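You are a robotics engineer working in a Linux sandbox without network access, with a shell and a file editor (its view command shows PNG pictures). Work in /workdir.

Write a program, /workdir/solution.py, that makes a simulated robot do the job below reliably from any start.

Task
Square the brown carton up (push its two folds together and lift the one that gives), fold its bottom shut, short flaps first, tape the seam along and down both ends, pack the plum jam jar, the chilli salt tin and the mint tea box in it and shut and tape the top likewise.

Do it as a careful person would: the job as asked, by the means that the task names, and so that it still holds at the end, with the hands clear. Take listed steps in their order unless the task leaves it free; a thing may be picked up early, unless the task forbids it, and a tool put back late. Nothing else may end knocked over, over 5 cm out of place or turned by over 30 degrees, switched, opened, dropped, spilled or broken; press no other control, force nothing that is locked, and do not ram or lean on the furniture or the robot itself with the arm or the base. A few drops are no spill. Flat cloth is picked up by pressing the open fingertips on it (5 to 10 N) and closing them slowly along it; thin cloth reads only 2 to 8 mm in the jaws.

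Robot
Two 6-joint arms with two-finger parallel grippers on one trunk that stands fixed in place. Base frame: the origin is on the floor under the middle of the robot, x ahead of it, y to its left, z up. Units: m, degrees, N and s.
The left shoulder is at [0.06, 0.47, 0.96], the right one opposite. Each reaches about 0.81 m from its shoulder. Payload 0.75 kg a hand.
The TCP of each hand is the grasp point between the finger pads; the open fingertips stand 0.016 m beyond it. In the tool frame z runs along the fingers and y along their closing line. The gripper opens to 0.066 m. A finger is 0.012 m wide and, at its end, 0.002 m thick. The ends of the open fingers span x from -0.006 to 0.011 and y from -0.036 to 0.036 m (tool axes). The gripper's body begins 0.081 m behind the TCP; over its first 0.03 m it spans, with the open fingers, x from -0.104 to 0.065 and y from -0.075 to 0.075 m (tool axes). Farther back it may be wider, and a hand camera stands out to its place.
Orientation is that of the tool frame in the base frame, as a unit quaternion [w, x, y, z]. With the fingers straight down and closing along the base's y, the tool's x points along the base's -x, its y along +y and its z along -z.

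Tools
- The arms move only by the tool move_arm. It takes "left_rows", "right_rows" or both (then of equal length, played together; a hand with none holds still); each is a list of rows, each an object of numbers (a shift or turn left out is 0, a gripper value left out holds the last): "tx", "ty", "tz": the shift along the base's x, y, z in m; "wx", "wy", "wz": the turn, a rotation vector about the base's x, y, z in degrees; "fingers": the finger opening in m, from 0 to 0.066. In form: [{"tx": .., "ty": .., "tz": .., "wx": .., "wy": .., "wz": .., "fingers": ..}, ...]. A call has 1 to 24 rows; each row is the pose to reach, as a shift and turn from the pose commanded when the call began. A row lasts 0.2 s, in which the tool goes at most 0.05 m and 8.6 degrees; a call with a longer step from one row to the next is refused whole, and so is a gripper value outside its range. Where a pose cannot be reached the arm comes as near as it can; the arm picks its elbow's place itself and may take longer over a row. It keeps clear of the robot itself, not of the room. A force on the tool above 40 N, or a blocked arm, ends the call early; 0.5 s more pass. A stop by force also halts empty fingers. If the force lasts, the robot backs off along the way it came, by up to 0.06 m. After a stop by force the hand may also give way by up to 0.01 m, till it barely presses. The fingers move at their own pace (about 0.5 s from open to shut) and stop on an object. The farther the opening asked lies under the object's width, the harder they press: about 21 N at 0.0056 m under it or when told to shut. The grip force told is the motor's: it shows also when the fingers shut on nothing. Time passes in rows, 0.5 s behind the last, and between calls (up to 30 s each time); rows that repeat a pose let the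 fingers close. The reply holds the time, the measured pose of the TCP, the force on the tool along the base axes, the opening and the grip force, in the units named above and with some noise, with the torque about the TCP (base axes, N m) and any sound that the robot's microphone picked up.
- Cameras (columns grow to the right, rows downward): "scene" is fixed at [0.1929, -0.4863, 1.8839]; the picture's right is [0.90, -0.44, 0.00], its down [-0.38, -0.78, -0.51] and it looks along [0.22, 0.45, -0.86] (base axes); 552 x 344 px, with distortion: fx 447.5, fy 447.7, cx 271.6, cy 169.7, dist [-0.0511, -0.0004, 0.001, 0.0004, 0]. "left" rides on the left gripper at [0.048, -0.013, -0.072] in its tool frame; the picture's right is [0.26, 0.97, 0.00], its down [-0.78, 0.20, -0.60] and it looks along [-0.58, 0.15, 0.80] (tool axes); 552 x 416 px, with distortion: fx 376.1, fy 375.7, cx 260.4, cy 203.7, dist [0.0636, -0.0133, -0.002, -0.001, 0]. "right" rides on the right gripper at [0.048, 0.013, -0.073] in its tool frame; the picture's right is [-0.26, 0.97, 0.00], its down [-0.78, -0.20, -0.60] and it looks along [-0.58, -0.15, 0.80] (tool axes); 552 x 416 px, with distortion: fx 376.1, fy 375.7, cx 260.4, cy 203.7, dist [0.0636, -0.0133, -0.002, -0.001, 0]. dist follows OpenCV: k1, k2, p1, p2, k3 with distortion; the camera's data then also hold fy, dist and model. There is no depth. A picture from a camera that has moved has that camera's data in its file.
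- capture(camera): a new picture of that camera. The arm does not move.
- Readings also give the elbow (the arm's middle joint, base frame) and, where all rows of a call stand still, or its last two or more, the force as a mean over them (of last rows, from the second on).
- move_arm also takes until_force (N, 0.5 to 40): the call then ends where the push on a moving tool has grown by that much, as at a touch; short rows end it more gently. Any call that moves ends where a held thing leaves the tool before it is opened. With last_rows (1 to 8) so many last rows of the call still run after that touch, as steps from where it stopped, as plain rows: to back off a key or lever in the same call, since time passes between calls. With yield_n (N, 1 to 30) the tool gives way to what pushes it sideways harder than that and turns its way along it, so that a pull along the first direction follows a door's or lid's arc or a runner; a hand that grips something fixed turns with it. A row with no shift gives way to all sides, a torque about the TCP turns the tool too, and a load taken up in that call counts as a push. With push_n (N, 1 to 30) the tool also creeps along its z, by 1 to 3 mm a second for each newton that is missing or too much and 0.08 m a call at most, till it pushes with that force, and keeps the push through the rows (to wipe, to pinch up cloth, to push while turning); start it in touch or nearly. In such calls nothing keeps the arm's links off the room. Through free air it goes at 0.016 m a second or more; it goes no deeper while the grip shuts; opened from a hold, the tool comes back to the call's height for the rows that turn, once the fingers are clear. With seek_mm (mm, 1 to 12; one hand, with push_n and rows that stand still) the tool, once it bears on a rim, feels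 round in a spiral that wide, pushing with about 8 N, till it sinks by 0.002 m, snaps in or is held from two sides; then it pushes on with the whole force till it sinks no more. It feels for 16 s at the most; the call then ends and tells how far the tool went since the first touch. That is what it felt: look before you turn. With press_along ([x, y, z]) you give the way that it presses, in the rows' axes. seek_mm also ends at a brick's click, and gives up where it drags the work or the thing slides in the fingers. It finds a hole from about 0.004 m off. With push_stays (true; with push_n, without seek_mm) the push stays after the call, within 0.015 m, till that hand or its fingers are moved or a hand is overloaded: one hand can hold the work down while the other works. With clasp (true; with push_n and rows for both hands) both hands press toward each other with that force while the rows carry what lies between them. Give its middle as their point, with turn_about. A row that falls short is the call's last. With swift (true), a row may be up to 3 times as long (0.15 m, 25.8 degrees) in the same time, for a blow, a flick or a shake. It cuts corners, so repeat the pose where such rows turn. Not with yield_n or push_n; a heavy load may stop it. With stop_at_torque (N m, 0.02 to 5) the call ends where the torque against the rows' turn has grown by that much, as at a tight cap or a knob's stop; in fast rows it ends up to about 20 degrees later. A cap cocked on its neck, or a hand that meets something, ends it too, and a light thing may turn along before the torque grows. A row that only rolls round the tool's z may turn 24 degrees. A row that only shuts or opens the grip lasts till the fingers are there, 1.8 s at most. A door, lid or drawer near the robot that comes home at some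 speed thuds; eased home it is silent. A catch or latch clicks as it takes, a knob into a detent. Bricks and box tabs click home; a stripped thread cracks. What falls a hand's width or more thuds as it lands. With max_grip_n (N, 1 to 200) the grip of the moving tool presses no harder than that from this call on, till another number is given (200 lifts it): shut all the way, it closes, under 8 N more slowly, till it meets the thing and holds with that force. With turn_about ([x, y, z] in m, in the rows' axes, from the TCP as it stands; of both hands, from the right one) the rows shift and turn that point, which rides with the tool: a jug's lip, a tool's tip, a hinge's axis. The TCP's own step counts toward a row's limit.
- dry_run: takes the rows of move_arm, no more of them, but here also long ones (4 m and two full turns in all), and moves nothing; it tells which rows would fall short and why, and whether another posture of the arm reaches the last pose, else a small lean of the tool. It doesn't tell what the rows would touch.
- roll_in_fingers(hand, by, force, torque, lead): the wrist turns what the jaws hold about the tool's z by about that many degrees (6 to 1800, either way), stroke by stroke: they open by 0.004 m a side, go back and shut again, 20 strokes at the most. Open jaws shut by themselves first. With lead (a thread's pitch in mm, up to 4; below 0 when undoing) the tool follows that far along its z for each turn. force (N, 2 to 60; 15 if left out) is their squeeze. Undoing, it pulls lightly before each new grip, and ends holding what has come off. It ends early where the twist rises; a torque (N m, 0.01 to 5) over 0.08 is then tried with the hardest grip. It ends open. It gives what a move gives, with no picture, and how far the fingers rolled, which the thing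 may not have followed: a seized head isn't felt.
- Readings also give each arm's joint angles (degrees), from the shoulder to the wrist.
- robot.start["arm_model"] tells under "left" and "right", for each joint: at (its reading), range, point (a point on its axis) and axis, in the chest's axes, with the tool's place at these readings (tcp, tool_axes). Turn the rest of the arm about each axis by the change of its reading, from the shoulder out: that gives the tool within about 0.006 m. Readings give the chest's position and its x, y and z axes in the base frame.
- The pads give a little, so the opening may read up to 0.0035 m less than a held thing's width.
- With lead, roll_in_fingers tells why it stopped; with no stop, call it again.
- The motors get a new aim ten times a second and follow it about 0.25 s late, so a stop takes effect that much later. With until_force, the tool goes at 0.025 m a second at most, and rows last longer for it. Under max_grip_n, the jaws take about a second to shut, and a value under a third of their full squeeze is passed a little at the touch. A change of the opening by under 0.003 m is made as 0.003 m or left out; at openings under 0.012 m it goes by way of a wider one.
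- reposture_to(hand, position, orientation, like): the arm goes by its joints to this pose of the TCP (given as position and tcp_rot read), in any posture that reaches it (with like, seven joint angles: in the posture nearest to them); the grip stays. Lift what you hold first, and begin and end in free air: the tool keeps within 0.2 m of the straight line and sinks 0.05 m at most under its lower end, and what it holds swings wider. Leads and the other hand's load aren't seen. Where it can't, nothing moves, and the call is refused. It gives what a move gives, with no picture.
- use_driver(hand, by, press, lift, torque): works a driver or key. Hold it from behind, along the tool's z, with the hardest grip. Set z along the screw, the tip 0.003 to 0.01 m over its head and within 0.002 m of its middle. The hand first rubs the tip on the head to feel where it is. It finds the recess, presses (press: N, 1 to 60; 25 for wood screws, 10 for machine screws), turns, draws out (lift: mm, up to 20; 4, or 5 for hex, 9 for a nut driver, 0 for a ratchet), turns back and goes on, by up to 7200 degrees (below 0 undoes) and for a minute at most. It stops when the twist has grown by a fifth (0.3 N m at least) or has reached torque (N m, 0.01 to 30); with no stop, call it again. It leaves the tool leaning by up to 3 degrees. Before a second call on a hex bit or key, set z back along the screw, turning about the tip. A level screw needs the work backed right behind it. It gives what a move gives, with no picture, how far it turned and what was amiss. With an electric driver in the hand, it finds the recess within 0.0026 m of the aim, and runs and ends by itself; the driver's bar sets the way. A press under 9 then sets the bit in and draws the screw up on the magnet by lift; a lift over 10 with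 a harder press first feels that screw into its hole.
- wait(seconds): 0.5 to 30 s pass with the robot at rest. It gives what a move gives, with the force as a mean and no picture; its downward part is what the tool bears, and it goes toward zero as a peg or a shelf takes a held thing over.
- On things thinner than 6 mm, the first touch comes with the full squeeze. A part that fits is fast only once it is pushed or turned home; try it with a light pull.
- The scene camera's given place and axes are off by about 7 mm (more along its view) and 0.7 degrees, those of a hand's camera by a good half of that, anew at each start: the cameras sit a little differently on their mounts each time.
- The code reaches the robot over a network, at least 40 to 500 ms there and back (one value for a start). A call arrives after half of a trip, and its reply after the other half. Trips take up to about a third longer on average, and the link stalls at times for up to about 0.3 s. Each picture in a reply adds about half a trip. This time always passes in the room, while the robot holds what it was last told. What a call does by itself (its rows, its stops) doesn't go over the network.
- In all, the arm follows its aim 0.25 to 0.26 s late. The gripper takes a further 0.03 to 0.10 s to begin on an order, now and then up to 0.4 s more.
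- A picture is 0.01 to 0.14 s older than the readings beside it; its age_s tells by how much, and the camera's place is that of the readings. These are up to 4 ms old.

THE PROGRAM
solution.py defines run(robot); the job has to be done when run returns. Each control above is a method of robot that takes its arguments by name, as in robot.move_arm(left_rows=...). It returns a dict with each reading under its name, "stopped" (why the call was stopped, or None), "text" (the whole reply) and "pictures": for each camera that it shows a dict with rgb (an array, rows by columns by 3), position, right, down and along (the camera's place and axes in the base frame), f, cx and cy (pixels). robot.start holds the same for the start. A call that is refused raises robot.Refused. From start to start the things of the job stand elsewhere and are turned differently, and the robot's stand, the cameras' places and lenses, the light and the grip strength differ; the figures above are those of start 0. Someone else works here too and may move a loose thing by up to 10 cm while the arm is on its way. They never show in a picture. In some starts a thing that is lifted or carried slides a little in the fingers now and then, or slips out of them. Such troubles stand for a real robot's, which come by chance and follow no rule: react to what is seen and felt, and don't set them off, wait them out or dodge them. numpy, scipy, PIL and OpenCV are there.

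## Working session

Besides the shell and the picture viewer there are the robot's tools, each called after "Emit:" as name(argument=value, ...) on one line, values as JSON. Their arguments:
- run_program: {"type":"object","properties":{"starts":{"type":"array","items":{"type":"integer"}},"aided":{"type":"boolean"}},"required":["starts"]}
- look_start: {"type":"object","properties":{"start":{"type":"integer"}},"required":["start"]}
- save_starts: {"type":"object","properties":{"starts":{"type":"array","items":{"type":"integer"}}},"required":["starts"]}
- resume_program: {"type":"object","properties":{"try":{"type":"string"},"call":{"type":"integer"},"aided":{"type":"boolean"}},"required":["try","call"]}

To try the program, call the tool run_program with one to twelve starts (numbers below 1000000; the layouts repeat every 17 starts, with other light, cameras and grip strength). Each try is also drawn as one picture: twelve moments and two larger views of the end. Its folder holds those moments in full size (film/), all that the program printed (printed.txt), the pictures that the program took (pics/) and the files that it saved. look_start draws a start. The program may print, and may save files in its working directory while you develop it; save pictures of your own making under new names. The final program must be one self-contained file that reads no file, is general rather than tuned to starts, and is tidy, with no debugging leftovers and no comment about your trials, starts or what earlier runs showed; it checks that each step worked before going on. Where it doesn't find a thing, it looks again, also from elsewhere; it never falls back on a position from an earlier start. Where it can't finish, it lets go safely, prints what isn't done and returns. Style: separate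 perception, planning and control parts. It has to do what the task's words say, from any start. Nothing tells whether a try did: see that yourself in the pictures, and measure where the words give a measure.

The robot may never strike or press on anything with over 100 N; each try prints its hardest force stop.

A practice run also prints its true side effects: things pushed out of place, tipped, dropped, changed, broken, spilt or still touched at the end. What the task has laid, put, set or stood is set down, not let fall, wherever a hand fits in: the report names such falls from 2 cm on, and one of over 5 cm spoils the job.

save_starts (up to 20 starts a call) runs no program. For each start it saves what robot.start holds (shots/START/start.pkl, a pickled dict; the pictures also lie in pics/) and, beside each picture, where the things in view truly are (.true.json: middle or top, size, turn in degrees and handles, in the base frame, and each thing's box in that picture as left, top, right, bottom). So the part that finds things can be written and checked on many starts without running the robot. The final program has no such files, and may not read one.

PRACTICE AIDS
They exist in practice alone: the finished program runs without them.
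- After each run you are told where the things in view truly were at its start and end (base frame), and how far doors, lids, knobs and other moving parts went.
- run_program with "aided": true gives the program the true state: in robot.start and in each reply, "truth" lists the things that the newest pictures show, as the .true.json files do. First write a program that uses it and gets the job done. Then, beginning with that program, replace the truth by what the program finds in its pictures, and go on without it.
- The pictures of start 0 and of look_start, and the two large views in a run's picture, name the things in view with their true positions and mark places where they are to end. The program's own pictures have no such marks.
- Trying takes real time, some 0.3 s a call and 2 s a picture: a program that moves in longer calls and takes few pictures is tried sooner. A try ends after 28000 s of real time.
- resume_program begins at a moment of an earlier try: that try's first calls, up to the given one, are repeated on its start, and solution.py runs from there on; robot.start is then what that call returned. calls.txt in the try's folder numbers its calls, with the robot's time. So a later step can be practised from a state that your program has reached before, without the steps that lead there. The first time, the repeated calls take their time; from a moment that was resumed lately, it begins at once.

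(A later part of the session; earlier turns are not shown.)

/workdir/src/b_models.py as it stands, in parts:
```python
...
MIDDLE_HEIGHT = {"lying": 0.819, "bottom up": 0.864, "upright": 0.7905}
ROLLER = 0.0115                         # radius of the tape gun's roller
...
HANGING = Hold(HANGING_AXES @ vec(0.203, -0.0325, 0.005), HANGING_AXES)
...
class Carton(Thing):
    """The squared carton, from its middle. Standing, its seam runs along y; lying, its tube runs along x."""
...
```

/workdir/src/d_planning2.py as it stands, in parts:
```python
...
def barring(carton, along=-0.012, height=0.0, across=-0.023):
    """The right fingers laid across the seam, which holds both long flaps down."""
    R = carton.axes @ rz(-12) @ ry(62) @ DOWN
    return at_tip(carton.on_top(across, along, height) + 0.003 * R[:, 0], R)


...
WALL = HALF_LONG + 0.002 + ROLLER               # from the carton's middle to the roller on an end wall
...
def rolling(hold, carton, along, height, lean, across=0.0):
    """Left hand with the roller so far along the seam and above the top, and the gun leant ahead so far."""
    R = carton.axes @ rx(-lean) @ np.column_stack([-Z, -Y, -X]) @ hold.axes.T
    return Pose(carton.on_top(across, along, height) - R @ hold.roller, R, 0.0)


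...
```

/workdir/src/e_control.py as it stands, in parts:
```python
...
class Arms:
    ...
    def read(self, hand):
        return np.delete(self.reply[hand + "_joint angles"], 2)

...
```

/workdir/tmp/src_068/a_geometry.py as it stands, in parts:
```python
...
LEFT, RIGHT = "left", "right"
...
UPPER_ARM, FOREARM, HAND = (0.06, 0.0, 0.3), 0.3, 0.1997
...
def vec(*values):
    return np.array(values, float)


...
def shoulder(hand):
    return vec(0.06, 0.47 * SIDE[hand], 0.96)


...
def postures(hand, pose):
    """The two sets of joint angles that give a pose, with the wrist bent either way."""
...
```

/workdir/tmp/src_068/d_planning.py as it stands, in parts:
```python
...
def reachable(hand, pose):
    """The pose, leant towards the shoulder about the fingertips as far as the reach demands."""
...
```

```bash
cd /workdir; ls runs | tail -20; for r in 068; do grep -v "^>" runs/${r}*/dev.txt | cut -c1-230 | head -70; done; ls runs/068*/
```

```text
062_start102
062_start105
062_start109
062_start110
062_start113
062_start117
063_start0
063_start4
063_start7
063_start9
064_start9
065_start9
066_start0
067_start9
068_start9
069_start9
070_start9
071_start9
072_start9
073_start9
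   158 tape_near_end travel n21 L lack[-2 0 1] F[-1 4 -8] w22 roller [150 159] TRUE [-25 162 163] lean -38 tilt 80 | [378 26 863] -47.5 bot 3 [96 95 90 89] 
   159 tape_near_end travel n15 L lack[-1 -2 -7] F[0 -0 -2] w22 roller [-161 47] TRUE [3 -163 49] lean 2 tilt 93 | [378 26 863] -47.5 bot 3 [96 95 90 89] 
  = hold -0.2057 -0.0036 52.5 share 0.10
   162 tape_near_end roll n4 L lack[-2 2 4] F[2 -8 -2] w22 roller [-133 -54] TRUE [-1 -136 -51] lean -0 tilt 89 | [377 27 863] -47.0 bot 3 [96 95 90 89] 
   163 tape_near_end settle n1 L lack[0 -0 1] F[1 -5 -4] w22 roller [-135 -51] TRUE [-4 -138 -48] lean 1 tilt 89 | [377 27 863] -47.0 bot 3 [96 95 90 89] 
   164 tape_near_end settle n1 L lack[1 -1 -2] F[-2 4 -6] w22 roller [-137 -48] TRUE [-7 -140 -46] lean 1 tilt 89 | [377 27 863] -47.0 bot 3 [96 95 90 89] 
   165 tape_near_end settle n1 L lack[-1 -0 -3] F[-1 2 -4] w22 roller [-133 -47] TRUE [-2 -135 -44] lean 0 tilt 90 | [377 27 863] -47.0 bot 3 [96 94 90 89] 
   166 tape_near_end roll n3 L lack[-4 -2 0] F[-1 -9 -2] w23 roller [-103 -48] TRUE [-3 -122 -48] lean 1 tilt 90 | [377 27 863] -47.0 bot 3 [96 93 90 89] !rip
   167 tape_near_end roll n7 L lack[-6 -5 -7] F[-5 3 -5] w23 roller [-98 2] TRUE [-2 -119 -0] lean 2 tilt 90 | [377 27 863] -47.0 bot 3 [96 93 90 89] !rip
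   168 tape_near_end roll n2 L lack[-15 -8 -8] F[-2 5 -6] w22 roller [-92 12] TRUE [5 -97 12] lean -3 tilt 91 | [377 27 863] -47.0 bot 3 [96 93 90 89] 
   169 tape_near_end roll n4 L lack[-6 -4 -6] F[-1 7 -9] w22 roller [-113 27] TRUE [2 -118 27] lean 1 tilt 90 | [377 27 863] -47.0 bot 3 [96 93 90 89] 
   170 tape_near_end roll n3 L lack[-10 -4 0] F[2 -8 -1] w22 roller [-86 20] TRUE [1 -89 21] lean -2 tilt 90 | [377 27 863] -47.0 bot 3 [96 93 90 89] 
   171 tape_near_end roll n4 L lack[-4 -5 2] F[1 -6 4] w22 roller [-77 11] TRUE [-5 -78 11] lean -1 tilt 89 | [377 26 863] -47.0 bot 3 [96 93 90 90] !rip
   172 CODE shift n5 R lack[1 1 -2] F[-1 0 -1] w0 roller [-77 10] TRUE [-7 -78 10] lean -1 tilt 90 | [381 23 864] -47.0 bot 3 [96 93 90 90] 
   173 CODE move n6 R lack[0 -0 -1] F[3 3 -2] w0 roller [-76 11] TRUE [-6 -76 11] lean -2 tilt 90 | [381 22 864] -47.0 bot 3 [95 93 90 90] 
   175 CODE roll n2 L lack[1 -2 1] F[-3 6 -5] w22 roller [-87 11] TRUE [3 -88 10] lean -0 tilt 90 | [381 22 864] -47.0 bot 3 [95 93 90 90][? -0 ? ?] 
   177 CODE roll n2 L lack[-4 -4 2] F[-0 5 2] w22 roller [-91 10] TRUE [3 -88 10] lean -0 tilt 90 | [381 22 864] -47.0 bot 3 [95 93 90 90][? ? ? ?] !rip
   179 CODE roll n21 L lack[1 -2 -0] F[2 -3 2] w22 roller [22 11] TRUE [2 22 10] lean 12 tilt 90 | [381 22 864] -47.0 bot 3 [95 93 90 90][? -0 ? ?] !rip, rip, rip, rip
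   181 CODE roll n16 L lack[2 1 1] F[-4 2 3] w22 roller [91 10] TRUE [1 89 11] lean 27 tilt 90 | [381 22 864] -47.0 bot 3 [95 93 90 90][? -0 ? ?] !rip, rip
   183 CODE move n4 R lack[0 0 -1] F[-3 -2 -1] w0 roller [92 10] TRUE [1 89 11] lean 27 tilt 90 | [381 22 864] -47.0 bot 3 [94 93 90 90][? -0 ? ?] 
   185 CODE move n5 R lack[1 1 1] F[0 0 18] w0 roller [92 9] TRUE [1 89 11] lean 27 tilt 90 | [381 22 864] -47.0 bot 3 [94 93 90 90][? -0 ? ?] 
   187 CODE roll n7 L lack[3 2 2] F[-6 1 0] w22 roller [102 9] TRUE [4 98 10] lean 34 tilt 90 | [381 22 864] -47.0 bot 3 [94 93 90 90][? -0 ? ?] !rip
   189 CODE roll n6 L lack[-1 -3 5] F[-6 2 -5] w22 roller [119 4] TRUE [3 117 4] lean 40 tilt 90 | [381 22 864] -47.0 bot 3 [94 93 90 90][? -0 ? ?] 
   191 CODE roll n7 L lack[1 -0 -1] F[-7 2 -5] w22 roller [123 6] TRUE [5 122 4] lean 49 tilt 90 | [381 22 864] -47.0 bot 3 [94 93 90 90][? -0 ? ?] 
   193 CODE roll n10 L lack[2 2 -6] F[-7 0 -4] w22 roller [123 -6] TRUE [7 122 -6] lean 60 tilt 91 | [381 22 864] -47.0 bot 3 [94 93 90 90][? -0 ? ?] 
   195 CODE roll n2 L lack[0 0 -6] F[10 1 -4] w22 roller [116 -1] TRUE [10 120 -10] lean 59 tilt 91 | [381 22 864] -47.0 bot 3 [94 93 90 90][? -0 ? ?] 
   197 CODE roll n1 L lack[3 4 -7] F[10 0 -4] w23 roller [109 4] TRUE [9 120 -12] lean 57 tilt 90 | [381 22 864] -47.0 bot 3 [94 93 90 90][? -0 ? ?] 
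   199 CODE roll n1 L lack[3 4 -9] F[13 3 -4] w24 roller [108 7] TRUE [4 121 -11] lean 57 tilt 92 | [382 22 864] -47.3 bot 3 [94 93 90 90][? -0 ? ?] !rip
   201 CODE roll n3 L lack[4 4 -11] F[2 4 -3] w24 roller [107 -8] TRUE [3 120 -27] lean 57 tilt 93 | [382 22 864] -47.3 bot 3 [94 93 90 90][? -0 ? ?] !rip
   203 CODE roll n4 L lack[4 4 -15] F[4 3 -2] w24 roller [107 -23] TRUE [3 120 -43] lean 57 tilt 93 | [382 22 864] -47.3 bot 3 [94 93 90 90][? -0 ? ?] !rip
   205 CODE roll n5 L lack[5 9 -3] F[9 -1 -4] w24 roller [103 -41] TRUE [1 119 -58] lean 48 tilt 92 | [382 22 864] -47.3 bot 3 [94 93 90 90][? -0 ? ?] 
   207 CODE roll n5 L lack[5 7 -3] F[8 -0 -4] w24 roller [103 -42] TRUE [4 121 -56] lean 40 tilt 92 | [382 22 864] -47.3 bot 3 [94 93 90 90][? -0 ? ?] 
   209 CODE roll n5 L lack[3 5 -3] F[8 -1 -4] w24 roller [104 -42] TRUE [4 124 -54] lean 33 tilt 91 | [381 22 864] -47.0 bot 3 [94 93 90 90][? -0 ? ?] !snap
   211 CODE roll n3 L lack[2 3 -6] F[-6 1 -6] w24 roller [142 -42] TRUE [5 163 -52] lean 30 tilt 92 | [382 22 864] -47.3 bot 3 [94 93 90 90][? -0 ? ?] 
   213 CODE roll n7 L lack[2 -1 -5] F[-8 3 -8] w24 roller [161 46] TRUE [3 184 38] lean 23 tilt 92 | [382 22 864] -47.3 bot 3 [94 93 90 90][? -0 ? ?] 
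   214 CODE shift n5 R lack[-0 1 -0] F[1 -0 -2] w0 roller [160 45] TRUE [1 184 38] lean 23 tilt 92 | [382 21 864] -47.7 bot 3 [94 93 90 90] 
   215 CODE shift n2 R lack[-0 1 0] F[-0 1 -1] w0 roller [160 46] TRUE [3 182 38] lean 24 tilt 92 | [382 21 864] -47.7 bot 3 [94 93 90 90] 
   216 put_gun travel n21 L lack[-3 0 1] F[5 -2 -4] w23  | [382 21 864] -47.7 bot 3 [94 93 90 90] 
   217 put_gun travel n14 L lack[-2 0 -0] F[4 -1 -5] w22  | [382 21 864] -47.7 bot 3 [94 93 90 90] 
   218 put_gun move n2 L lack[-1 -0 -0] F[1 0 -1] w22  | [382 21 864] -47.7 bot 3 [94 93 90 90] 
   219 put_gun move n8 L lack[-3 2 -1] F[-0 1 1] w22  | [382 21 864] -47.7 bot 3 [94 93 90 90] 
   220 put_gun move n9 L lack[-1 1 -1] F[-3 1 10] w22  | [382 21 864] -47.7 bot 3 [94 93 90 90] 
   221 put_gun move n1 L lack[-2 1 -2] F[-6 0 13] w22  | [382 21 864] -47.7 bot 3 [94 93 90 90] 
   222 put_gun grip n1 L lack[1 0 2] F[1 -0 1] w50  | [382 21 864] -47.7 bot 3 [94 93 90 90] 
   223 put_gun shift n5 L lack[-1 0 -1] F[-1 -0 -2] w50  | [382 21 864] -47.7 bot 3 [94 93 90 90] 
   224 put_gun move n2 L lack[-0 -0 0] F[-1 -0 -2] w50  | [382 21 864] -47.7 bot 3 [94 93 90 90] 
  = tape gun pics 2.. shares [0.81] cpu 0.4 found [564 418 769] 8.1 true [568 420 769] 8.0 
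   227 check_tape travel n21 L lack[-0 -2 2] F[-4 2 -1] w66 R lack[-1 1 -0] F[1 2 1] w66  | [382 21 864] -47.7 bot 3 [94 93 90 90] 
  = carton pics 4.. shares [0.49, 0.49] NOT FOUND
TROUBLE check_tape the carton is not to be seen
Trouble('the carton is not to be seen')
calls.txt
dev.txt
film
film.png
log.pkl
pics
printed.txt
solution.py
states.pkl
```

```bash
cd /workdir; grep -n "aim_roller" runs/070*/dev.txt | head; awk '/aim_roller pic/{f=1} f' runs/070*/dev.txt | cut -c1-200 | head -48
```

```text
41:> 159 t=319 close_bottom/close/aim_roller pic 16
42:   160 aim_roller travel n21 L lack[-2 1 2] F[-2 3 -8] w22 roller [-17 127 139] TRUE [-53 138 135] lean -26 tilt 89 | [380 20 864] -39.0 bot 3 [98 98 90 87] 
43:   161 aim_roller travel n11 L lack[-2 -1 -4] F[0 2 -3] w22 roller [-41 -72 54] TRUE [-48 -74 51] lean 0 tilt 90 | [380 20 864] -39.0 bot 3 [98 98 90 87] 
44:   162 aim_roller roll n3 L lack[-3 2 3] F[1 -7 -2] w22 roller [-42 -65 22] TRUE [-49 -68 19] lean 0 tilt 89 | [380 20 864] -39.0 bot 3 [98 98 90 87] 
45:   163 aim_roller roll n3 L lack[3 1 -2] F[1 -4 5] w22 roller [-45 -66 14] TRUE [-54 -68 10] lean 1 tilt 90 | [380 20 864] -39.0 bot 3 [98 98 90 87] 
46:   164 aim_roller roll n2 L lack[4 3 -1] F[1 -5 4] w22 roller [-45 -62 12] TRUE [-57 -63 10] lean 1 tilt 89 | [380 20 864] -39.0 bot 3 [98 98 90 87] 
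47:> 164 t=332 close_bottom/close/aim_roller/see_roller pic 16
> 159 t=319 close_bottom/close/aim_roller pic 16
   160 aim_roller travel n21 L lack[-2 1 2] F[-2 3 -8] w22 roller [-17 127 139] TRUE [-53 138 135] lean -26 tilt 89 | [380 20 864] -39.0 bot 3 [98 98 90 87] 
   161 aim_roller travel n11 L lack[-2 -1 -4] F[0 2 -3] w22 roller [-41 -72 54] TRUE [-48 -74 51] lean 0 tilt 90 | [380 20 864] -39.0 bot 3 [98 98 90 87] 
   162 aim_roller roll n3 L lack[-3 2 3] F[1 -7 -2] w22 roller [-42 -65 22] TRUE [-49 -68 19] lean 0 tilt 89 | [380 20 864] -39.0 bot 3 [98 98 90 87] 
   163 aim_roller roll n3 L lack[3 1 -2] F[1 -4 5] w22 roller [-45 -66 14] TRUE [-54 -68 10] lean 1 tilt 90 | [380 20 864] -39.0 bot 3 [98 98 90 87] 
   164 aim_roller roll n2 L lack[4 3 -1] F[1 -5 4] w22 roller [-45 -62 12] TRUE [-57 -63 10] lean 1 tilt 89 | [380 20 864] -39.0 bot 3 [98 98 90 87] 
> 164 t=332 close_bottom/close/aim_roller/see_roller pic 16
  = find_roller [-8 8 0] 0.56
  = find_seam 3.1 0.77
> 165 t=332 close_bottom/close/tape_near_end pic 17
   166 tape_near_end roll n3 L lack[-2 -1 1] F[-2 5 -7] w22 roller [-43 -67 29] TRUE [-38 -69 29] lean -0 tilt 89 | [381 20 864] -39.0 bot 3 [98 98 90 87] 
   167 tape_near_end roll n7 L lack[0 0 2] F[-0 4 -5] w22 roller [0 -138 -41] TRUE [5 -139 -41] lean -0 tilt 89 | [381 20 864] -39.0 bot 3 [98 98 90 87] 
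> 167 t=336 close_bottom/close/tape_near_end/lay pic 17
   168 lay roll n2 L lack[-1 2 3] F[3 -9 -2] w22 roller [3 -133 -54] TRUE [7 -134 -54] lean -0 tilt 89 | [381 20 864] -39.0 bot 3 [98 98 90 87] 
   169 lay roll n3 L lack[-5 -2 0] F[-0 -11 -1] w23 roller [6 -100 -49] TRUE [9 -121 -54] lean 1 tilt 90 | [381 20 864] -39.0 bot 3 [98 98 90 87] 
   170 lay roll n6 L lack[-6 -4 -3] F[-3 -1 -4] w23 roller [8 -99 -5] TRUE [12 -121 -9] lean 2 tilt 91 | [381 20 864] -39.0 bot 3 [98 98 90 87] !rip
   171 lay roll n4 L lack[-3 1 3] F[3 -9 -2] w22 roller [5 -130 -54] TRUE [16 -131 -56] lean -1 tilt 92 | [381 20 864] -39.0 bot 3 [98 98 90 87] !snap
   172 lay roll n3 L lack[-6 -2 1] F[-1 -13 -3] w24 roller [8 -97 -49] TRUE [17 -122 -58] lean 2 tilt 92 | [382 20 864] -39.0 bot 3 [98 98 90 87] 
   173 lay roll n6 L lack[-8 -7 -4] F[-6 4 -8] w24 roller [8 -91 -3] TRUE [16 -124 -12] lean 3 tilt 91 | [382 20 864] -39.0 bot 3 [98 96 90 87] !rip
   174 tape_near_end roll n3 L lack[-10 -4 -3] F[2 -9 -0] w23 roller [17 -105 5] TRUE [34 -122 -3] lean 3 tilt 97 | [382 20 864] -39.0 bot 3 [98 96 90 87] 
   175 tape_near_end roll n3 L lack[-3 1 4] F[1 -2 -4] w22 roller [17 -118 13] TRUE [34 -124 6] lean 2 tilt 98 | [382 20 864] -39.0 bot 3 [98 96 90 87] 
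   176 tape_near_end roll n4 L lack[11 7 4] F[-0 -9 -1] w22 roller [3 -113 13] TRUE [21 -119 5] lean 2 tilt 96 | [382 20 864] -39.0 bot 3 [98 95 90 87] 
   177 tape_near_end roll n1 L lack[9 5 1] F[0 -11 -1] w22 roller [4 -108 16] TRUE [20 -117 9] lean 2 tilt 96 | [382 20 864] -39.0 bot 3 [98 94 90 87] 
   178 tape_near_end roll n1 L lack[2 0 -4] F[-0 -10 1] w22 roller [8 -94 22] TRUE [27 -107 13] lean 2 tilt 97 | [382 20 864] -39.0 bot 3 [98 93 90 88] 
   179 tape_near_end roll n3 L lack[7 1 -8] F[-1 -1 5] w22 roller [-1 -101 19] TRUE [18 -104 12] lean 2 tilt 96 | [381 20 864] -39.0 bot 3 [98 93 90 90] 
> 179 t=356 close_bottom/close/tape_seam pic 17
   180 tape_seam shift n5 R lack[1 -2 0] F[-1 -0 -2] w0 roller [-0 -102 17] TRUE [18 -105 12] lean 2 tilt 95 | [381 20 864] -39.0 bot 3 [93 93 86 90] 
   181 tape_seam move n4 R lack[-0 -1 0] F[-1 1 -1] w0 roller [1 -103 18] TRUE [18 -104 12] lean 2 tilt 96 | [382 19 864] -39.0 bot 3 [93 93 53 90] 
> 181 t=359 close_bottom/close/tape_seam/see_roller pic 17
  = find_roller [-11 22 0] 0.05
  = find_seam 0.4 1.25
   183 tape_seam move n1 R lack[-2 0 2] F[5 2 0] w0 roller [1 -103 18] TRUE [18 -106 11] lean 2 tilt 96 | [382 19 864] -38.7 bot 3 [93 93 53 90] 
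> 183 t=361 close_bottom/close/tape_seam/lay pic 18
   184 lay roll n2 L lack[5 2 -7] F[-2 2 2] w22 roller [-0 -99 17] TRUE [18 -101 11] lean 1 tilt 95 | [382 19 864] -38.7 bot 2 [93 93 53 90] 
   185 lay roll n2 L lack[4 3 -7] F[0 -5 12] w22 roller [3 -100 18] TRUE [18 -100 11] lean 1 tilt 95 | [382 19 864] -38.7 bot 2 [93 93 53 90] 
   186 lay roll n19 L lack[6 2 -6] F[2 -3 7] w22 roller [-1 -6 18] TRUE [14 -7 11] lean 10 tilt 94 | [382 20 864] -38.9 bot 2 [93 93 53 90] !snap
   187 lay roll n11 L lack[-3 -2 -6] F[-2 6 -2] w22 roller [5 -89 17] TRUE [17 -87 11] lean -1 tilt 93 | [382 20 864] -38.9 bot 2 [93 93 53 90] 
   188 lay roll n3 L lack[-1 -1 -4] F[-1 5 3] w22 roller [2 -93 15] TRUE [12 -88 11] lean -1 tilt 92 | [381 20 864] -38.7 bot 2 [93 93 53 90] 
   189 lay roll n19 L lack[6 2 -4] F[1 -3 8] w22 roller [-2 -8 16] TRUE [10 -7 10] lean 10 tilt 92 | [381 20 864] -38.7 bot 2 [93 93 52 90] 
   190 lay roll n11 L lack[-1 -3 -4] F[-2 7 -2] w22 roller [13 -90 15] TRUE [13 -90 11] lean 0 tilt 91 | [382 19 864] -38.7 bot 2 [93 93 52 90] 
   191 lay roll n3 L lack[-1 1 -3] F[1 -2 10] w22 roller [15 -96 13] TRUE [15 -90 11] lean -1 tilt 91 | [382 19 864] -38.7 bot 2 [93 93 52 90] 
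   192 lay roll n19 L lack[6 2 -3] F[1 -4 8] w22 roller [4 -6 15] TRUE [8 -6 11] lean 10 tilt 90 | [382 20 864] -38.9 bot 2 [93 93 51 90] 
   193 lay roll n11 L lack[-2 -2 -3] F[-1 7 -3] w22 roller [-4 -89 14] TRUE [-0 -88 11] lean -1 tilt 91 | [382 19 864] -38.5 bot 2 [93 93 49 90] 
   194 lay roll n3 L lack[2 1 -1] F[-1 4 4] w22 roller [-7 -96 13] TRUE [0 -88 11] lean -2 tilt 91 | [382 19 864] -38.5 bot 2 [93 93 49 90] 
   195 lay roll n19 L lack[5 2 -2] F[1 -3 8] w22 roller [-10 -6 14] TRUE [-2 -7 10] lean 10 tilt 91 | [382 19 864] -38.5 bot 2 [93 93 40 90] 
> 195 t=398 close_bottom/close/tape_seam/lay pic 18
   196 lay roll n3 L lack[2 2 -3] F[-2 2 -0] w22 roller [2 -4 15] TRUE [1 -5 11] lean 10 tilt 90 | [382 19 864] -38.5 bot 2 [93 93 42 90] 
   197 lay roll n2 L lack[2 2 -2] F[-1 -1 6] w22 roller [1 -3 13] TRUE [1 -5 10] lean 10 tilt 89 | [382 19 864] -38.5 bot 2 [93 93 42 90] 
```

```bash
cd /workdir; cat > tmp/r.py <<'E'
exec(open('/workdir/dev/lib.py').read())
def wd(p,h=LEFT): return np.linalg.norm(p.p-HAND*p.R[:,2]-shoulder(h))
for x,y,yaw in ((.385,.018,-40),(.377,.019,-39),(.377,.027,-47),(.385,.018,-48),(.385,.035,-45),(.375,.035,-45),(.385,.05,-45),(.385,.05,-50),(.37,.04,-50),(.37,.05,-45)):
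    for att in ('bottom up','upright'):
        c=Carton(vec(x,y,MIDDLE_HEIGHT[att]),yaw,att)
        out=[]
        for s in ((-.145,.03,0),(-WALL,-.052,0),(-WALL,0,0),(-.117,.025,0),(-.117,.025,-5),(-.09,ROLLER,0),(0,ROLLER,10),(.1,ROLLER,35),(WALL,-.058,60),(WALL,-.054,30)):
            p=rolling(HANGING,c,*s); out.append(round(wd(p)*1000))
        b=barring(c); 
        print((x,y,yaw),att[:3],out,'bar',round(wd(b,RIGHT)*1000), postures(LEFT,reachable(LEFT,rolling(HANGING,c,-WALL,0,0)))[0].round())
E
python tmp/r.py; cat dev/m1_extra.py
```

```text
(0.385, 0.018, -40) bot [626, 572, 598, 610, 623, 590, 540, 522, 513, 495] bar 543 [ 75.  38.  30. -21.  79.  33.]
(0.385, 0.018, -40) upr [589, 543, 563, 572, 587, 553, 500, 487, 503, 466] bar 540 [ 75.  32.  55. -24.  62.  40.]
(0.377, 0.019, -39) bot [627, 573, 598, 610, 624, 590, 536, 511, 498, 483] bar 541 [ 76.  37.  32. -22.  79.  34.]
(0.377, 0.019, -39) upr [590, 543, 563, 573, 588, 553, 495, 475, 488, 454] bar 538 [ 76.  32.  55. -25.  63.  42.]
(0.377, 0.027, -47) bot [596, 542, 569, 582, 592, 564, 532, 545, 552, 518] bar 523 [ 75.  25.  52. -19.  68.  29.]
(0.377, 0.027, -47) upr [557, 511, 532, 542, 554, 525, 490, 511, 543, 490] bar 520 [ 75.  24.  69. -21.  54.  35.]
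(0.385, 0.018, -48) bot [601, 549, 575, 588, 597, 571, 542, 559, 568, 532] bar 520 [ 74.  28.  48. -17.  69.  27.]
(0.385, 0.018, -48) upr [563, 518, 539, 549, 560, 533, 501, 526, 560, 505] bar 517 [ 74.  25.  66. -20.  55.  33.]
(0.385, 0.035, -45) bot [597, 543, 570, 583, 593, 565, 530, 540, 546, 513] bar 540 [ 74.  26.  51. -19.  69.  30.]
(0.385, 0.035, -45) upr [558, 512, 533, 543, 555, 526, 489, 506, 537, 484] bar 537 [ 74.  24.  68. -22.  55.  36.]
(0.375, 0.035, -45) bot [595, 541, 568, 580, 591, 562, 525, 532, 536, 504] bar 532 [ 75.  25.  52. -20.  69.  32.]
(0.375, 0.035, -45) upr [556, 509, 531, 541, 553, 523, 483, 497, 527, 476] bar 529 [ 75.  23.  69. -23.  55.  38.]
(0.385, 0.05, -45) bot [585, 530, 558, 571, 581, 553, 521, 536, 544, 508] bar 550 [ 73.  22.  57. -19.  67.  31.]
(0.385, 0.05, -45) upr [545, 498, 520, 531, 542, 514, 479, 502, 535, 480] bar 547 [ 73.  21.  73. -22.  53.  37.]
(0.385, 0.05, -50) bot [570, 516, 544, 558, 566, 542, 523, 558, 578, 531] bar 536 [ 73.  18.  64. -16.  63.  26.]
(0.385, 0.05, -50) upr [529, 483, 506, 517, 526, 502, 481, 526, 569, 504] bar 533 [ 73.  17.  78. -19.  49.  31.]
(0.37, 0.04, -50) bot [575, 521, 549, 562, 571, 546, 521, 549, 564, 522] bar 518 [ 75.  19.  62. -17.  64.  28.]
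(0.37, 0.04, -50) upr [535, 488, 510, 521, 531, 505, 479, 516, 555, 494] bar 515 [ 75.  18.  77. -20.  51.  33.]
(0.37, 0.05, -45) bot [582, 527, 554, 568, 578, 549, 514, 524, 530, 495] bar 539 [ 75.  21.  59. -20.  67.  33.]
(0.37, 0.05, -45) upr [542, 495, 517, 527, 539, 509, 471, 489, 520, 466] bar 536 [ 75.  20.  74. -23.  53.  39.]
_read=Arms.read
Arms.read=lambda s,h: s.arm[h].goal-s.arm[h].offsets if hasattr(s,'arm') else _read(s,h)
_fr=find_route
def find_route(hand,body,end,boxes,other):
    r=_fr(hand,body,end,boxes,other)
    if r is None:
        for nm,q in(('start',body.q),('end',end)):
            P=[body_points(hand,body._replace(q=q))]
            print('   ',hand,nm,q.round(),forward(hand,q).p,'other',round(other.query(P[0])[0].min()*1000),[(i,round(clearance(P,[b])*1000)) for i,b in enumerate(boxes) if clearance(P,[b])<.025])
    return r
if os.environ.get('W'):
    w=eval(os.environ['W']); WORK=replace(WORK,centre=vec(w[0],w[1],WORK.centre[2]),yaw=w[2])
if os.environ.get('K'):
    _play=Arms.play; KN=vec(100,250,250,58,120,28); KO=vec(100, 265, 227, 25, 50, 12)
    def play(s,rows,push=None,**o):
        _play(s,rows,push,**o)
        for h,p in (push or {}).items():
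            a=s.arm[h]; R=forward(h,a.goal).R; J=jacobian(h,a.goal); Jc=J[:3]+np.cross(J[3:].T,R@a.load.contact).T; u=unit(p+1e-9)
            Co,Cn=Jc/KO@Jc.T,Jc/KN@Jc.T; st=[f for f in stack() if hasattr(Job,f)][0]
            print(st,h,'push %.1f'%np.linalg.norm(p),'real %.1f'%(u@Co@p/(u@Cn@u)),'old mm',np.round(Co@p*1000),'new mm',np.round(Cn@p*1000),'stuck',np.round(np.linalg.solve(Cn,Co@p),1))
    Arms.play=play
```

```bash
cd /workdir; for w in "(0.385,0.018,-40)" "(0.375,0.045,-47)" "(0.385,0.05,-47)" "(0.37,0.05,-45)" "(0.38,0.04,-49)"; do (W=$w python dev/m1.py 9 0 7 15 > tmp/w_$w.txt 2>&1 &) ; done; sleep 100; for f in tmp/w_\(*; do echo $f; cut -c1-600 "$f"; done
```

```text
tmp/w_(0.37,0.05,-45).txt
tmp/w_(0.375,0.045,-47).txt
9 FAIL turning it over OutOfReach('a joint of the left arm would meet its limit') ['turn_over:523', 'follow:134', 'sample_motion:43']
9 t [4, 62, 90, 222] calls 126 cpu 22 {'feel_table:deckl': 4, 'square_up:deckl': 6, 'take_gun/t:cartonr': -1, 'take_gun:cartonr': -1, 'take_gun:backl': 7, 'lay:hands': 3, 'tape_near_end:hands': 2, 'tape_seam:hands': 5}
0 FAIL turning it over OutOfReach('a joint of the left arm would meet its limit') ['turn_over:523', 'follow:134', 'sample_motion:43']
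0 t [5, 64, 91, 224] calls 127 cpu 22 {'feel_table:deckl': 6, 'feel_table:thingsr': 12, 'pin:thingsr': 12, 'square_up:deckl': 6, 'take_gun/t:cartonr': -1, 'take_gun:cartonr': -1, 'lay:hands': 3, 'tape_near_end:hands': 2, 'tape_seam:hands': 5}
7 FAIL turning it over OutOfReach('a joint of the left arm would meet its limit') ['turn_over:523', 'follow:134', 'sample_motion:43']
7 t [5, 76, 104, 234] calls 132 cpu 23 {'feel_table:deckl': 5, 'square_up:deckl': 6, 'take_gun/t:cartonr': -1, 'take_gun:cartonr': -1, 'lay:hands': 3, 'tape_near_end:hands': 2, 'tape_seam:hands': 5}
15 FAIL turning it over OutOfReach('a joint of the left arm would meet its limit') ['turn_over:523', 'follow:134', 'sample_motion:43']
15 t [5, 106, 133, 266] calls 148 cpu 22 {'take_gun:cartonl': -5, 'lay_out:jointr': 7, 'feel_table:deckl': 6, 'square_up:deckl': 6, 'take_gun/t:cartonr': -1, 'take_gun:cartonr': -1, 'lay:hands': 3, 'tape_near_end:hands': 2, 'tape_seam:hands': 5}
tmp/w_(0.38,0.04,-49).txt
9 FAIL turning it over OutOfReach('a joint of the left arm would meet its limit') ['turn_over:523', 'follow:134', 'sample_motion:43']
9 t [4, 62, 90, 226] calls 127 cpu 22 {'feel_table:deckl': 4, 'square_up:deckl': 6, 'take_gun/t:cartonr': -2, 'take_gun:cartonr': -2, 'take_gun:backl': 7, 'lay:hands': 2, 'tape_near_end:hands': 3, 'tape_seam:hands': 5, 'turn_over:backl': 12, 'turn_over:jointl': 5}
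0 FAIL turning it over OutOfReach('a joint of the left arm would meet its limit') ['turn_over:523', 'follow:134', 'sample_motion:43']
0 t [5, 64, 91, 228] calls 128 cpu 23 {'feel_table:deckl': 6, 'feel_table:thingsr': 12, 'pin:thingsr': 12, 'square_up:deckl': 6, 'take_gun/t:cartonr': -2, 'take_gun:cartonr': -2, 'lay:hands': 2, 'tape_near_end:hands': 3, 'tape_seam:hands': 5, 'turn_over:backl': 12, 'turn_over:jointl': 5}
7 FAIL turning it over OutOfReach('a joint of the left arm would meet its limit') ['turn_over:523', 'follow:134', 'sample_motion:43']
7 t [5, 76, 104, 238] calls 133 cpu 23 {'feel_table:deckl': 5, 'square_up:deckl': 6, 'take_gun/t:cartonr': -2, 'take_gun:cartonr': -2, 'lay:hands': 2, 'tape_near_end:hands': 3, 'tape_seam:hands': 5, 'turn_over:backl': 12, 'turn_over:jointl': 5}
15 FAIL turning it over OutOfReach('a joint of the left arm would meet its limit') ['turn_over:523', 'follow:134', 'sample_motion:43']
15 t [5, 106, 133, 270] calls 149 cpu 22 {'take_gun:cartonl': -5, 'lay_out:jointr': 7, 'feel_table:deckl': 6, 'square_up:deckl': 6, 'take_gun/t:cartonr': -2, 'take_gun:cartonr': -2, 'lay:hands': 2, 'tape_near_end:hands': 3, 'tape_seam:hands': 5, 'turn_over:backl': 12, 'turn_over:jointl': 5}
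tmp/w_(0.385,0.018,-40).txt
tmp/w_(0.385,0.05,-47).txt
9 FAIL turning it over OutOfReach('a joint of the left arm would meet its limit') ['turn_over:523', 'follow:134', 'sample_motion:43']
9 t [4, 62, 90, 222] calls 126 cpu 22 {'feel_table:deckl': 4, 'square_up:deckl': 6, 'take_gun/t:cartonr': -2, 'take_gun:cartonr': -2, 'take_gun:backl': 7, 'lay:hands': 2, 'tape_near_end:hands': 2, 'tape_seam:hands': 5, 'turn_over:backl': 12, 'turn_over:jointl': 11}
0 FAIL turning it over OutOfReach('a joint of the left arm would meet its limit') ['turn_over:523', 'follow:134', 'sample_motion:43']
0 t [5, 64, 91, 225] calls 127 cpu 22 {'feel_table:deckl': 6, 'feel_table:thingsr': 12, 'pin:thingsr': 12, 'square_up:deckl': 6, 'take_gun/t:cartonr': -2, 'take_gun:cartonr': -2, 'lay:hands': 2, 'tape_near_end:hands': 2, 'tape_seam:hands': 5, 'turn_over:backl': 12, 'turn_over:jointl': 11}
7 FAIL turning it over OutOfReach('a joint of the left arm would meet its limit') ['turn_over:523', 'follow:134', 'sample_motion:43']
7 t [5, 76, 104, 235] calls 132 cpu 24 {'feel_table:deckl': 5, 'square_up:deckl': 6, 'take_gun/t:cartonr': -2, 'take_gun:cartonr': -2, 'lay:hands': 2, 'tape_near_end:hands': 2, 'tape_seam:hands': 5, 'turn_over:backl': 12, 'turn_over:jointl': 11}
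15 FAIL turning it over OutOfReach('a joint of the left arm would meet its limit') ['turn_over:523', 'follow:134', 'sample_motion:43']
15 t [5, 106, 133, 267] calls 148 cpu 22 {'take_gun:cartonl': -5, 'lay_out:jointr': 7, 'feel_table:deckl': 6, 'square_up:deckl': 6, 'take_gun/t:cartonr': -2, 'take_gun:cartonr': -2, 'lay:hands': 2, 'tape_near_end:hands': 2, 'tape_seam:hands': 5, 'turn_over:backl': 12, 'turn_over:jointl': 11}
```

```bash
cd /workdir; cat src/c_perception.py
```

```text
# ======================================================================================
# Perception
# ======================================================================================

SCENE = "scene"
STEP, DARK_LINE, DARKER_LEFT = range(3)         # how an edge looks in a picture
TURNS = 12                                      # directions in which edges are mapped
FAINT, BOLD = 0.03, 0.12                        # least contrast of an edge of card, and of a coloured thing

Edges = namedtuple("Edges", "points along kind contrast")
Match = namedtuple("Match", "index pixels normals tried")


@dataclass(frozen=True)
class Camera:
    position: np.ndarray
    axes: np.ndarray                            # right, down and along, as columns
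    focal: np.ndarray
    middle: np.ndarray
    distortion: np.ndarray

    def project(self, points):
        local = (points - self.position) @ self.axes
        depth = np.maximum(local[..., 2], 1e-3)
        x, y = local[..., 0] / depth, local[..., 1] / depth
        k1, k2, p1, p2 = self.distortion[:4]
        r2 = np.minimum(x * x + y * y, 1.5)
        scale = 1 + r2 * (k1 + r2 * k2)
        return np.stack([x * scale + 2 * p1 * x * y + p2 * (r2 + 2 * x * x),
                         y * scale + 2 * p2 * x * y + p1 * (r2 + 2 * y * y)], -1) * self.focal + self.middle

    def moved(self, shift, turn, about):
        return replace(self, position=about + shift + turn @ (self.position - about), axes=turn @ self.axes)


def sample(image, pixels):
    """The image's values at any array of pixels; zero outside it."""
    flat = pixels.reshape(-1, 2).astype(np.float32)
    rows = np.vstack([flat, np.zeros((-len(flat) % 1024, 2), np.float32)]).reshape(-1, 1024, 2)
    values = cv2.remap(image, rows, None, cv2.INTER_LINEAR)
    return values.reshape(-1, *image.shape[2:])[:len(flat)].reshape(pixels.shape[:-1] + image.shape[2:])


def blur(image, sigma):
    return cv2.GaussianBlur(image, (0, 0), sigma)


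class View:
    """A picture, where its camera is, and which of its pixels the robot does not hide."""

    def __init__(self, name, picture, joints, errors, hiding):
        self.name, self.joints = name, joints
        u, _, v = np.linalg.svd(np.column_stack([picture["right"], picture["down"], picture["along"]]))
        self.given = Camera(vec(*picture["position"]), u @ v, vec(picture["f"], picture.get("fy", picture["f"])),
                            vec(picture["cx"], picture["cy"]), vec(*picture.get("dist", np.zeros(5))))
        self.camera = self.corrected(errors)
        self.log = blur(np.log(picture["rgb"].astype(np.float32) + 12), 0.7)
        free = np.ones(self.log.shape[:2], np.uint8)
        for part in hiding:
            ahead = part[(part - self.camera.position) @ self.camera.axes[:, 2] > 0.015]
            if len(ahead) > 2:
                cv2.fillConvexPoly(free, cv2.convexHull(self.camera.project(ahead).astype(np.int32)), 0)
        margin = 7 if name == SCENE else 31
        self.free = cv2.erode(free, np.ones((margin, margin))).astype(np.float32)

    def corrected(self, errors):
        """The camera, given the errors (mm and degrees) of its mount and of its arm's joints and place."""
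        camera = self.given
        camera = camera.moved(camera.axes @ errors[:3] / 1000, from_rotvec(camera.axes @ errors[3:6]), camera.position)
        if self.name == SCENE:
            return camera
        read, true = forward(self.name, self.joints), forward(self.name, self.joints + errors[6:12])
        return camera.moved(true.p - read.p + errors[12:] / 1000, true.R @ read.R.T, read.p)

    def scale(self, point):
        """Pixels to the metre at a point."""
        return self.camera.focal[0] / np.linalg.norm(point - self.camera.position)

    def sees(self, points, boxes=()):
        """Which points are in the picture, with neither the robot nor a box before them."""
        seen = sample(self.free, self.camera.project(points)) > 0.99
        for box in boxes:
            start = (points - box.centre) @ box.axes
            ray = (self.camera.position - points) @ box.axes + 1e-12
            ends = (np.stack([-box.half, box.half])[:, None] * 0.999 - start) / ray
            enter, leave = ends.min(0).max(1), ends.max(0).min(1)
            seen &= (enter > leave) | (leave * np.linalg.norm(ray, axis=1) < 0.001)
        return seen

    def tints(self, points):
        """How much redder than green, and greener than blue, the picture is at points than the table is."""
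        table = TABLE * Z + table_grid((0.3, -0.5), (0.7, 0.55), 0.02)
        wood = sample(self.log, self.camera.project(table[self.sees(table)]))
        wood = np.median(wood, 0) if len(wood) > 40 else vec(0.33, 0.2, 0)
        return -np.diff(sample(self.log, self.camera.project(points)) - wood, axis=-1)

    def edge_maps(self, slack, contrast):
        """How much an edge of each direction stands out within so many pixels of each pixel."""
        smooth = blur(self.log, max(0.6, slack / 4))
        dx, dy = (cv2.Sobel(smooth, -1, *order) / 8 for order in ((1, 0), (0, 1)))
        xx, xy, yy = (blur((a * b).sum(2), max(1.0, slack / 3)) for a, b in ((dx, dx), (dx, dy), (dy, dy)))
        size = np.sqrt(np.hypot(xx - yy, 2 * xy))
        strength = size / (size + 0.4 * contrast / max(1.0, slack / 4)) * self.free
        direction = np.degrees(np.arctan2(2 * xy, xx - yy)) / 2
        maps = []
        for turn in np.arange(TURNS) * 180 / TURNS:
            found = blur((strength * np.exp(-(wrap(direction - turn, 180) / 14) ** 2)).astype(np.float32), slack / 2)
            maps.append((found - blur(found, 3 * slack)) * self.free)
        return np.vstack(maps)


def line_edges(segments, contrast):
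    """Edges from (start, end, kind) triples."""
    rows = []
    for start, end, kind in segments:
        start, run = vec(*start), vec(*end) - start
        count = max(2, round(np.linalg.norm(run) / 0.008))
        rows += [(start + run * (index + 0.5) / count, unit(run), kind, contrast) for index in range(count)]
    return Edges(*map(np.array, zip(*rows)))


def circle_segments(centre, radius, kind, count=16):
    corners = [vec(*centre) + rz(360 * index / count) @ X * radius * 1.012 for index in range(count + 1)]
    return [(start, end, kind) for start, end in zip(corners, corners[1:])]


def placed(edges, origin, axes):
    return edges._replace(points=origin + edges.points @ axes.T, along=edges.along @ axes.T)


def picked(edges, index):
    return Edges(*(field[index] for field in edges))


def flat_edges():
    """Outline, slots and creases of the flat carton's upper layer."""
    def at(x, y):
        return x, y, FLAT_TOP - TABLE - 0.035 * max(y - 0.03, 0)

    segments = [(at(-0.04, 0.03), at(0.04, 0.03), DARK_LINE)]
    for s in (1, -1):
        near, far = sorted((s * 0.055, s * 0.115))
        segments += [(at(s * 0.1235, -0.175), at(s * 0.1235, 0.025), STEP),
                     (at(near, -0.177), at(far, -0.177), STEP), (at(near, 0.177), at(far, 0.177), STEP),
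                     (at(near, 0.027), at(far, 0.027), DARKER_LEFT), (at(far, 0.033), at(near, 0.033), DARKER_LEFT),
                     (at(s * LONG_CREASE, -0.175), at(s * LONG_CREASE, 0.025), DARK_LINE),
                     (at(s * SHORT_CREASE, 0.035), at(s * SHORT_CREASE, 0.175), DARK_LINE)]
    return line_edges(segments, FAINT)


FLAT_EDGES = flat_edges()


def image_normals(camera, edges):
    """Pixels of the edge points, and the unit vectors to the left of the edges there."""
    pixels = camera.project(edges.points)
    along = camera.project(edges.points + 0.001 * edges.along) - pixels
    along /= np.linalg.norm(along, axis=-1, keepdims=True) + 1e-9
    return pixels, along[..., ::-1] * (1, -1)


def match_edges(view, edges, boxes, reach):
    """Finds each visible edge point within so many pixels across its edge."""
    index = np.flatnonzero(view.sees(edges.points, boxes))
    if not len(index):
        return Match(index, np.zeros((0, 2)), np.zeros((0, 2)), 0)
    edges = picked(edges, index)
    pixels, normals = image_normals(view.camera, edges)
    wide = int(np.clip(0.0035 * view.scale(edges.points.mean(0)), 2, 5))
    across, along = np.arange(-reach - wide, reach + wide + 1), np.arange(-wide, wide + 1)
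    grid = (pixels[:, None, None] + across[:, None, None] * normals[:, None, None]
            + along[:, None] * (normals[:, ::-1] * (1, -1))[:, None, None])
    colour = sample(view.log, grid).mean(2)
    light, count = colour.mean(2), 2 * reach + 1
    change = colour[:, wide + 1:][:, :count] - colour[:, wide - 1:][:, :count]
    line = (light[:, :count] + light[:, -count:]) / 2 - light[:, wide:-wide]
    response = np.choose(edges.kind[:, None], [np.linalg.norm(change, axis=2), line, -change.mean(2)])
    best = (response * (1 - 0.5 * np.linspace(-1, 1, count) ** 2)).argmax(1)
    before, peak, after = (response[np.arange(len(best)), np.clip(best + k, 0, count - 1)] for k in (-1, 0, 1))
    offset = best - reach + np.clip(0.5 * (before - after) / np.minimum(before - 2 * peak + after, -1e-6), -1, 1)
    free = sample(view.free, grid[:, :, wide]).min(1) > 0.99
    good = free & (best > 0) & (best < count - 1) & (peak > edges.contrast)
    return Match(index[good], (pixels + normals * offset[:, None])[good], normals[good], free.sum())


def fit_edges(views, model, spread, reaches, camera=lambda view, values: view.camera):
    """Fits values, zero beforehand give or take their spread, so that a model's edges lie on those in the views.

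    model(values) gives edges and the boxes that may hide them. Returns the values, their uncertainty,
    and for each view how many edge points were confirmed and how many were looked for.
    """
    values = np.zeros(len(spread))

    def misses(values):
        points = model(values)[0].points
        return [((camera(view, values).project(points[match.index]) - match.pixels) * match.normals).sum(1)
                for view, match in zip(views, matches)]

    for reach in reaches:
        edges, boxes = model(values)
        matches = [match_edges(view, edges, boxes, max(2, round(reach * (0.5 if view.name == SCENE else 1))))
                   for view in views]
        noise = np.concatenate([np.full(len(match.index), max(0.8, reach / 4) * (0.6 if view.name == SCENE else 1))
                                for view, match in zip(views, matches)])
        miss = np.concatenate(misses(values)) / noise
        slopes = np.column_stack([(np.concatenate(misses(values + 0.01 * step)) / noise - miss) / 0.01
                                  for step in np.diag(spread)])
        change = np.zeros(len(spread))
        for softness in (1e4, 300, 30, 6, 2, 1, 1, 1):
            weighted = slopes.T / (1 + (miss + slopes @ change) ** 2 / softness) / 4
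            covariance = np.linalg.inv(weighted @ slopes + np.eye(len(spread)))
            change = -covariance @ (weighted @ miss + values / spread)
        values = values + change * spread
        for view in views:
            view.camera = camera(view, values)
    counts = [((np.abs(miss) < (1.0 if view.name == SCENE else 2.0)).sum(), match.tried)
              for view, miss, match in zip(views, misses(values), matches)]
    return values, np.sqrt(np.diag(covariance)) * spread, np.array(counts)


def edge_scores(view, maps, edges, shifts):
    """How well a view's edge maps bear out edges, for each of many shifts of them."""
    normals = image_normals(view.camera, edges)[1]
    turn = np.round(np.degrees(np.arctan2(normals[:, 1], normals[:, 0])) * TURNS / 180).astype(int) % TURNS
    pixels = view.camera.project(edges.points + shifts[:, None])
    height = view.free.shape[0]
    inside = (pixels[..., 1] > 0) & (pixels[..., 1] < height - 1)
    pixels[..., 1] += turn * height
    return (sample(maps, pixels) * inside).sum(1)


def table_grid(low, high, step):
    return np.array(list(product(np.arange(low[0], high[0] + 1e-6, step), np.arange(low[1], high[1] + 1e-6, step), [0])))


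def nudged(thing, values):
    """The thing shifted by the first two values and turned by the third."""
    return replace(thing, centre=thing.centre + vec(*values[:2], 0), yaw=wrap(thing.yaw + values[2]))


def search(views, shape, thing, shifts, turns, step, keep, weights=1):
    """The few best poses, all unlike each other, among weighted shifts and turns of a thing with that shape."""
    scores = np.zeros((len(turns), len(shifts)))
    for view in views:
        maps = view.edge_maps(max(1.5, 0.7 * step * view.scale(thing.centre)), shape(thing)[0].contrast.min())
        for row, turn in zip(scores, turns):
            edges, boxes = shape(nudged(thing, (0, 0, turn)))
            edges = picked(edges, slice(None, None, 2))
            if boxes:
                edges = picked(edges, view.sees(edges.points, boxes))
            if len(edges.points):
                row += edge_scores(view, maps, edges, shifts)
    scores *= weights
    found = []
    for _ in range(keep):
        turn, shift = np.unravel_index(scores.argmax(), scores.shape)
        found.append(nudged(thing, (*shifts[shift, :2], turns[turn])))
        scores[np.ix_(np.abs(wrap(turns - turns[turn])) < 13, np.linalg.norm(shifts - shifts[shift], axis=1) < 2.5 * step)] = -9
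    return found


def flat_shape(flat):
    return placed(FLAT_EDGES, flat.centre, flat.axes), ()


def fit_pose(views, shape, thing, reaches=(8, 6, 4, 3)):
    """The thing moved onto its edges in the views, and the share of its edge points that confirm it."""
    values, _, counts = fit_edges(views, lambda values: shape(nudged(thing, values)), vec(0.01, 0.01, 5), reaches)
    return nudged(thing, values), counts[:, 0].sum() / max(counts[:, 1].sum(), 0.5 * len(shape(thing)[0].points))


def find_flat(views):
    """The flat carton anywhere on the table."""
    guesses = search(views, flat_shape, Flat(TABLE * Z, 0), table_grid((0.26, -0.2), (0.62, 0.3), 0.01),
                     np.arange(-180, 180, 4.0), 0.01, 6)
    return max((fit_pose(views, flat_shape, guess) for guess in guesses), key=lambda fit: fit[1])


HAND_SPREAD = vec(4, 4, 4, 0.45, 0.45, 0.45, 1, 1, 1, 3, 3, 4, 2.5, 2.5, 1.5)
ERROR_SPREAD = {SCENE: vec(6, 6, 9, 0.7, 0.7, 0.7), LEFT: HAND_SPREAD, RIGHT: HAND_SPREAD}


def register(view, flat):
    """Moves a hand's camera to where it sees the flat carton as its picture does. Tells how well that went."""
    fits, given = [], view.camera
    for guess in search([view], flat_shape, flat, table_grid((-0.06, -0.06), (0.06, 0.06), 0.006),
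                        np.arange(-14, 14.1, 2), 0.008, 3):
        view.camera = first = given.moved(flat.centre - guess.centre, rz(flat.yaw - guess.yaw), guess.centre)
        counts = fit_edges([view], lambda values: flat_shape(flat), vec(0.01, 0.01, 0.015, 4, 4, 4), (14, 10, 7, 5, 4),
                           lambda _, values: first.moved(values[:3], from_rotvec(values[3:]), flat.centre))[2][0]
        fits.append((counts[0] / max(counts[1], 80), view.camera))
        view.camera = given
    share, view.camera = max(fits, key=lambda fit: fit[0])
    return share


def calibrate(scene, hand_views, flat):
    """Errors of the cameras' mounts and of the joints, and the true place of the flat carton that all views show."""
    views = [scene] + [view for view in hand_views if register(view, flat) > 0.55]
    ends = np.cumsum([3] + [len(spread) for spread in ERROR_SPREAD.values()])

    def errors(values):
        return dict(zip(ERROR_SPREAD, np.split(values, ends)[1:]))

    values, _, counts = fit_edges(views, lambda values: flat_shape(nudged(flat, values)),
                                  np.r_[0.03, 0.03, 3, np.concatenate(list(ERROR_SPREAD.values()))], (5, 10, 6, 4, 4),
                                  lambda view, values: view.corrected(errors(values)[view.name]))
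    agreeing = [view.name for view, (good, tried) in zip(views, counts) if good > 0.5 * tried]
    if SCENE not in agreeing or min(map(agreeing.count, SIDE)) < 5:
        raise Trouble("the views of the flat carton do not agree")
    return errors(values), nudged(flat, values)
```

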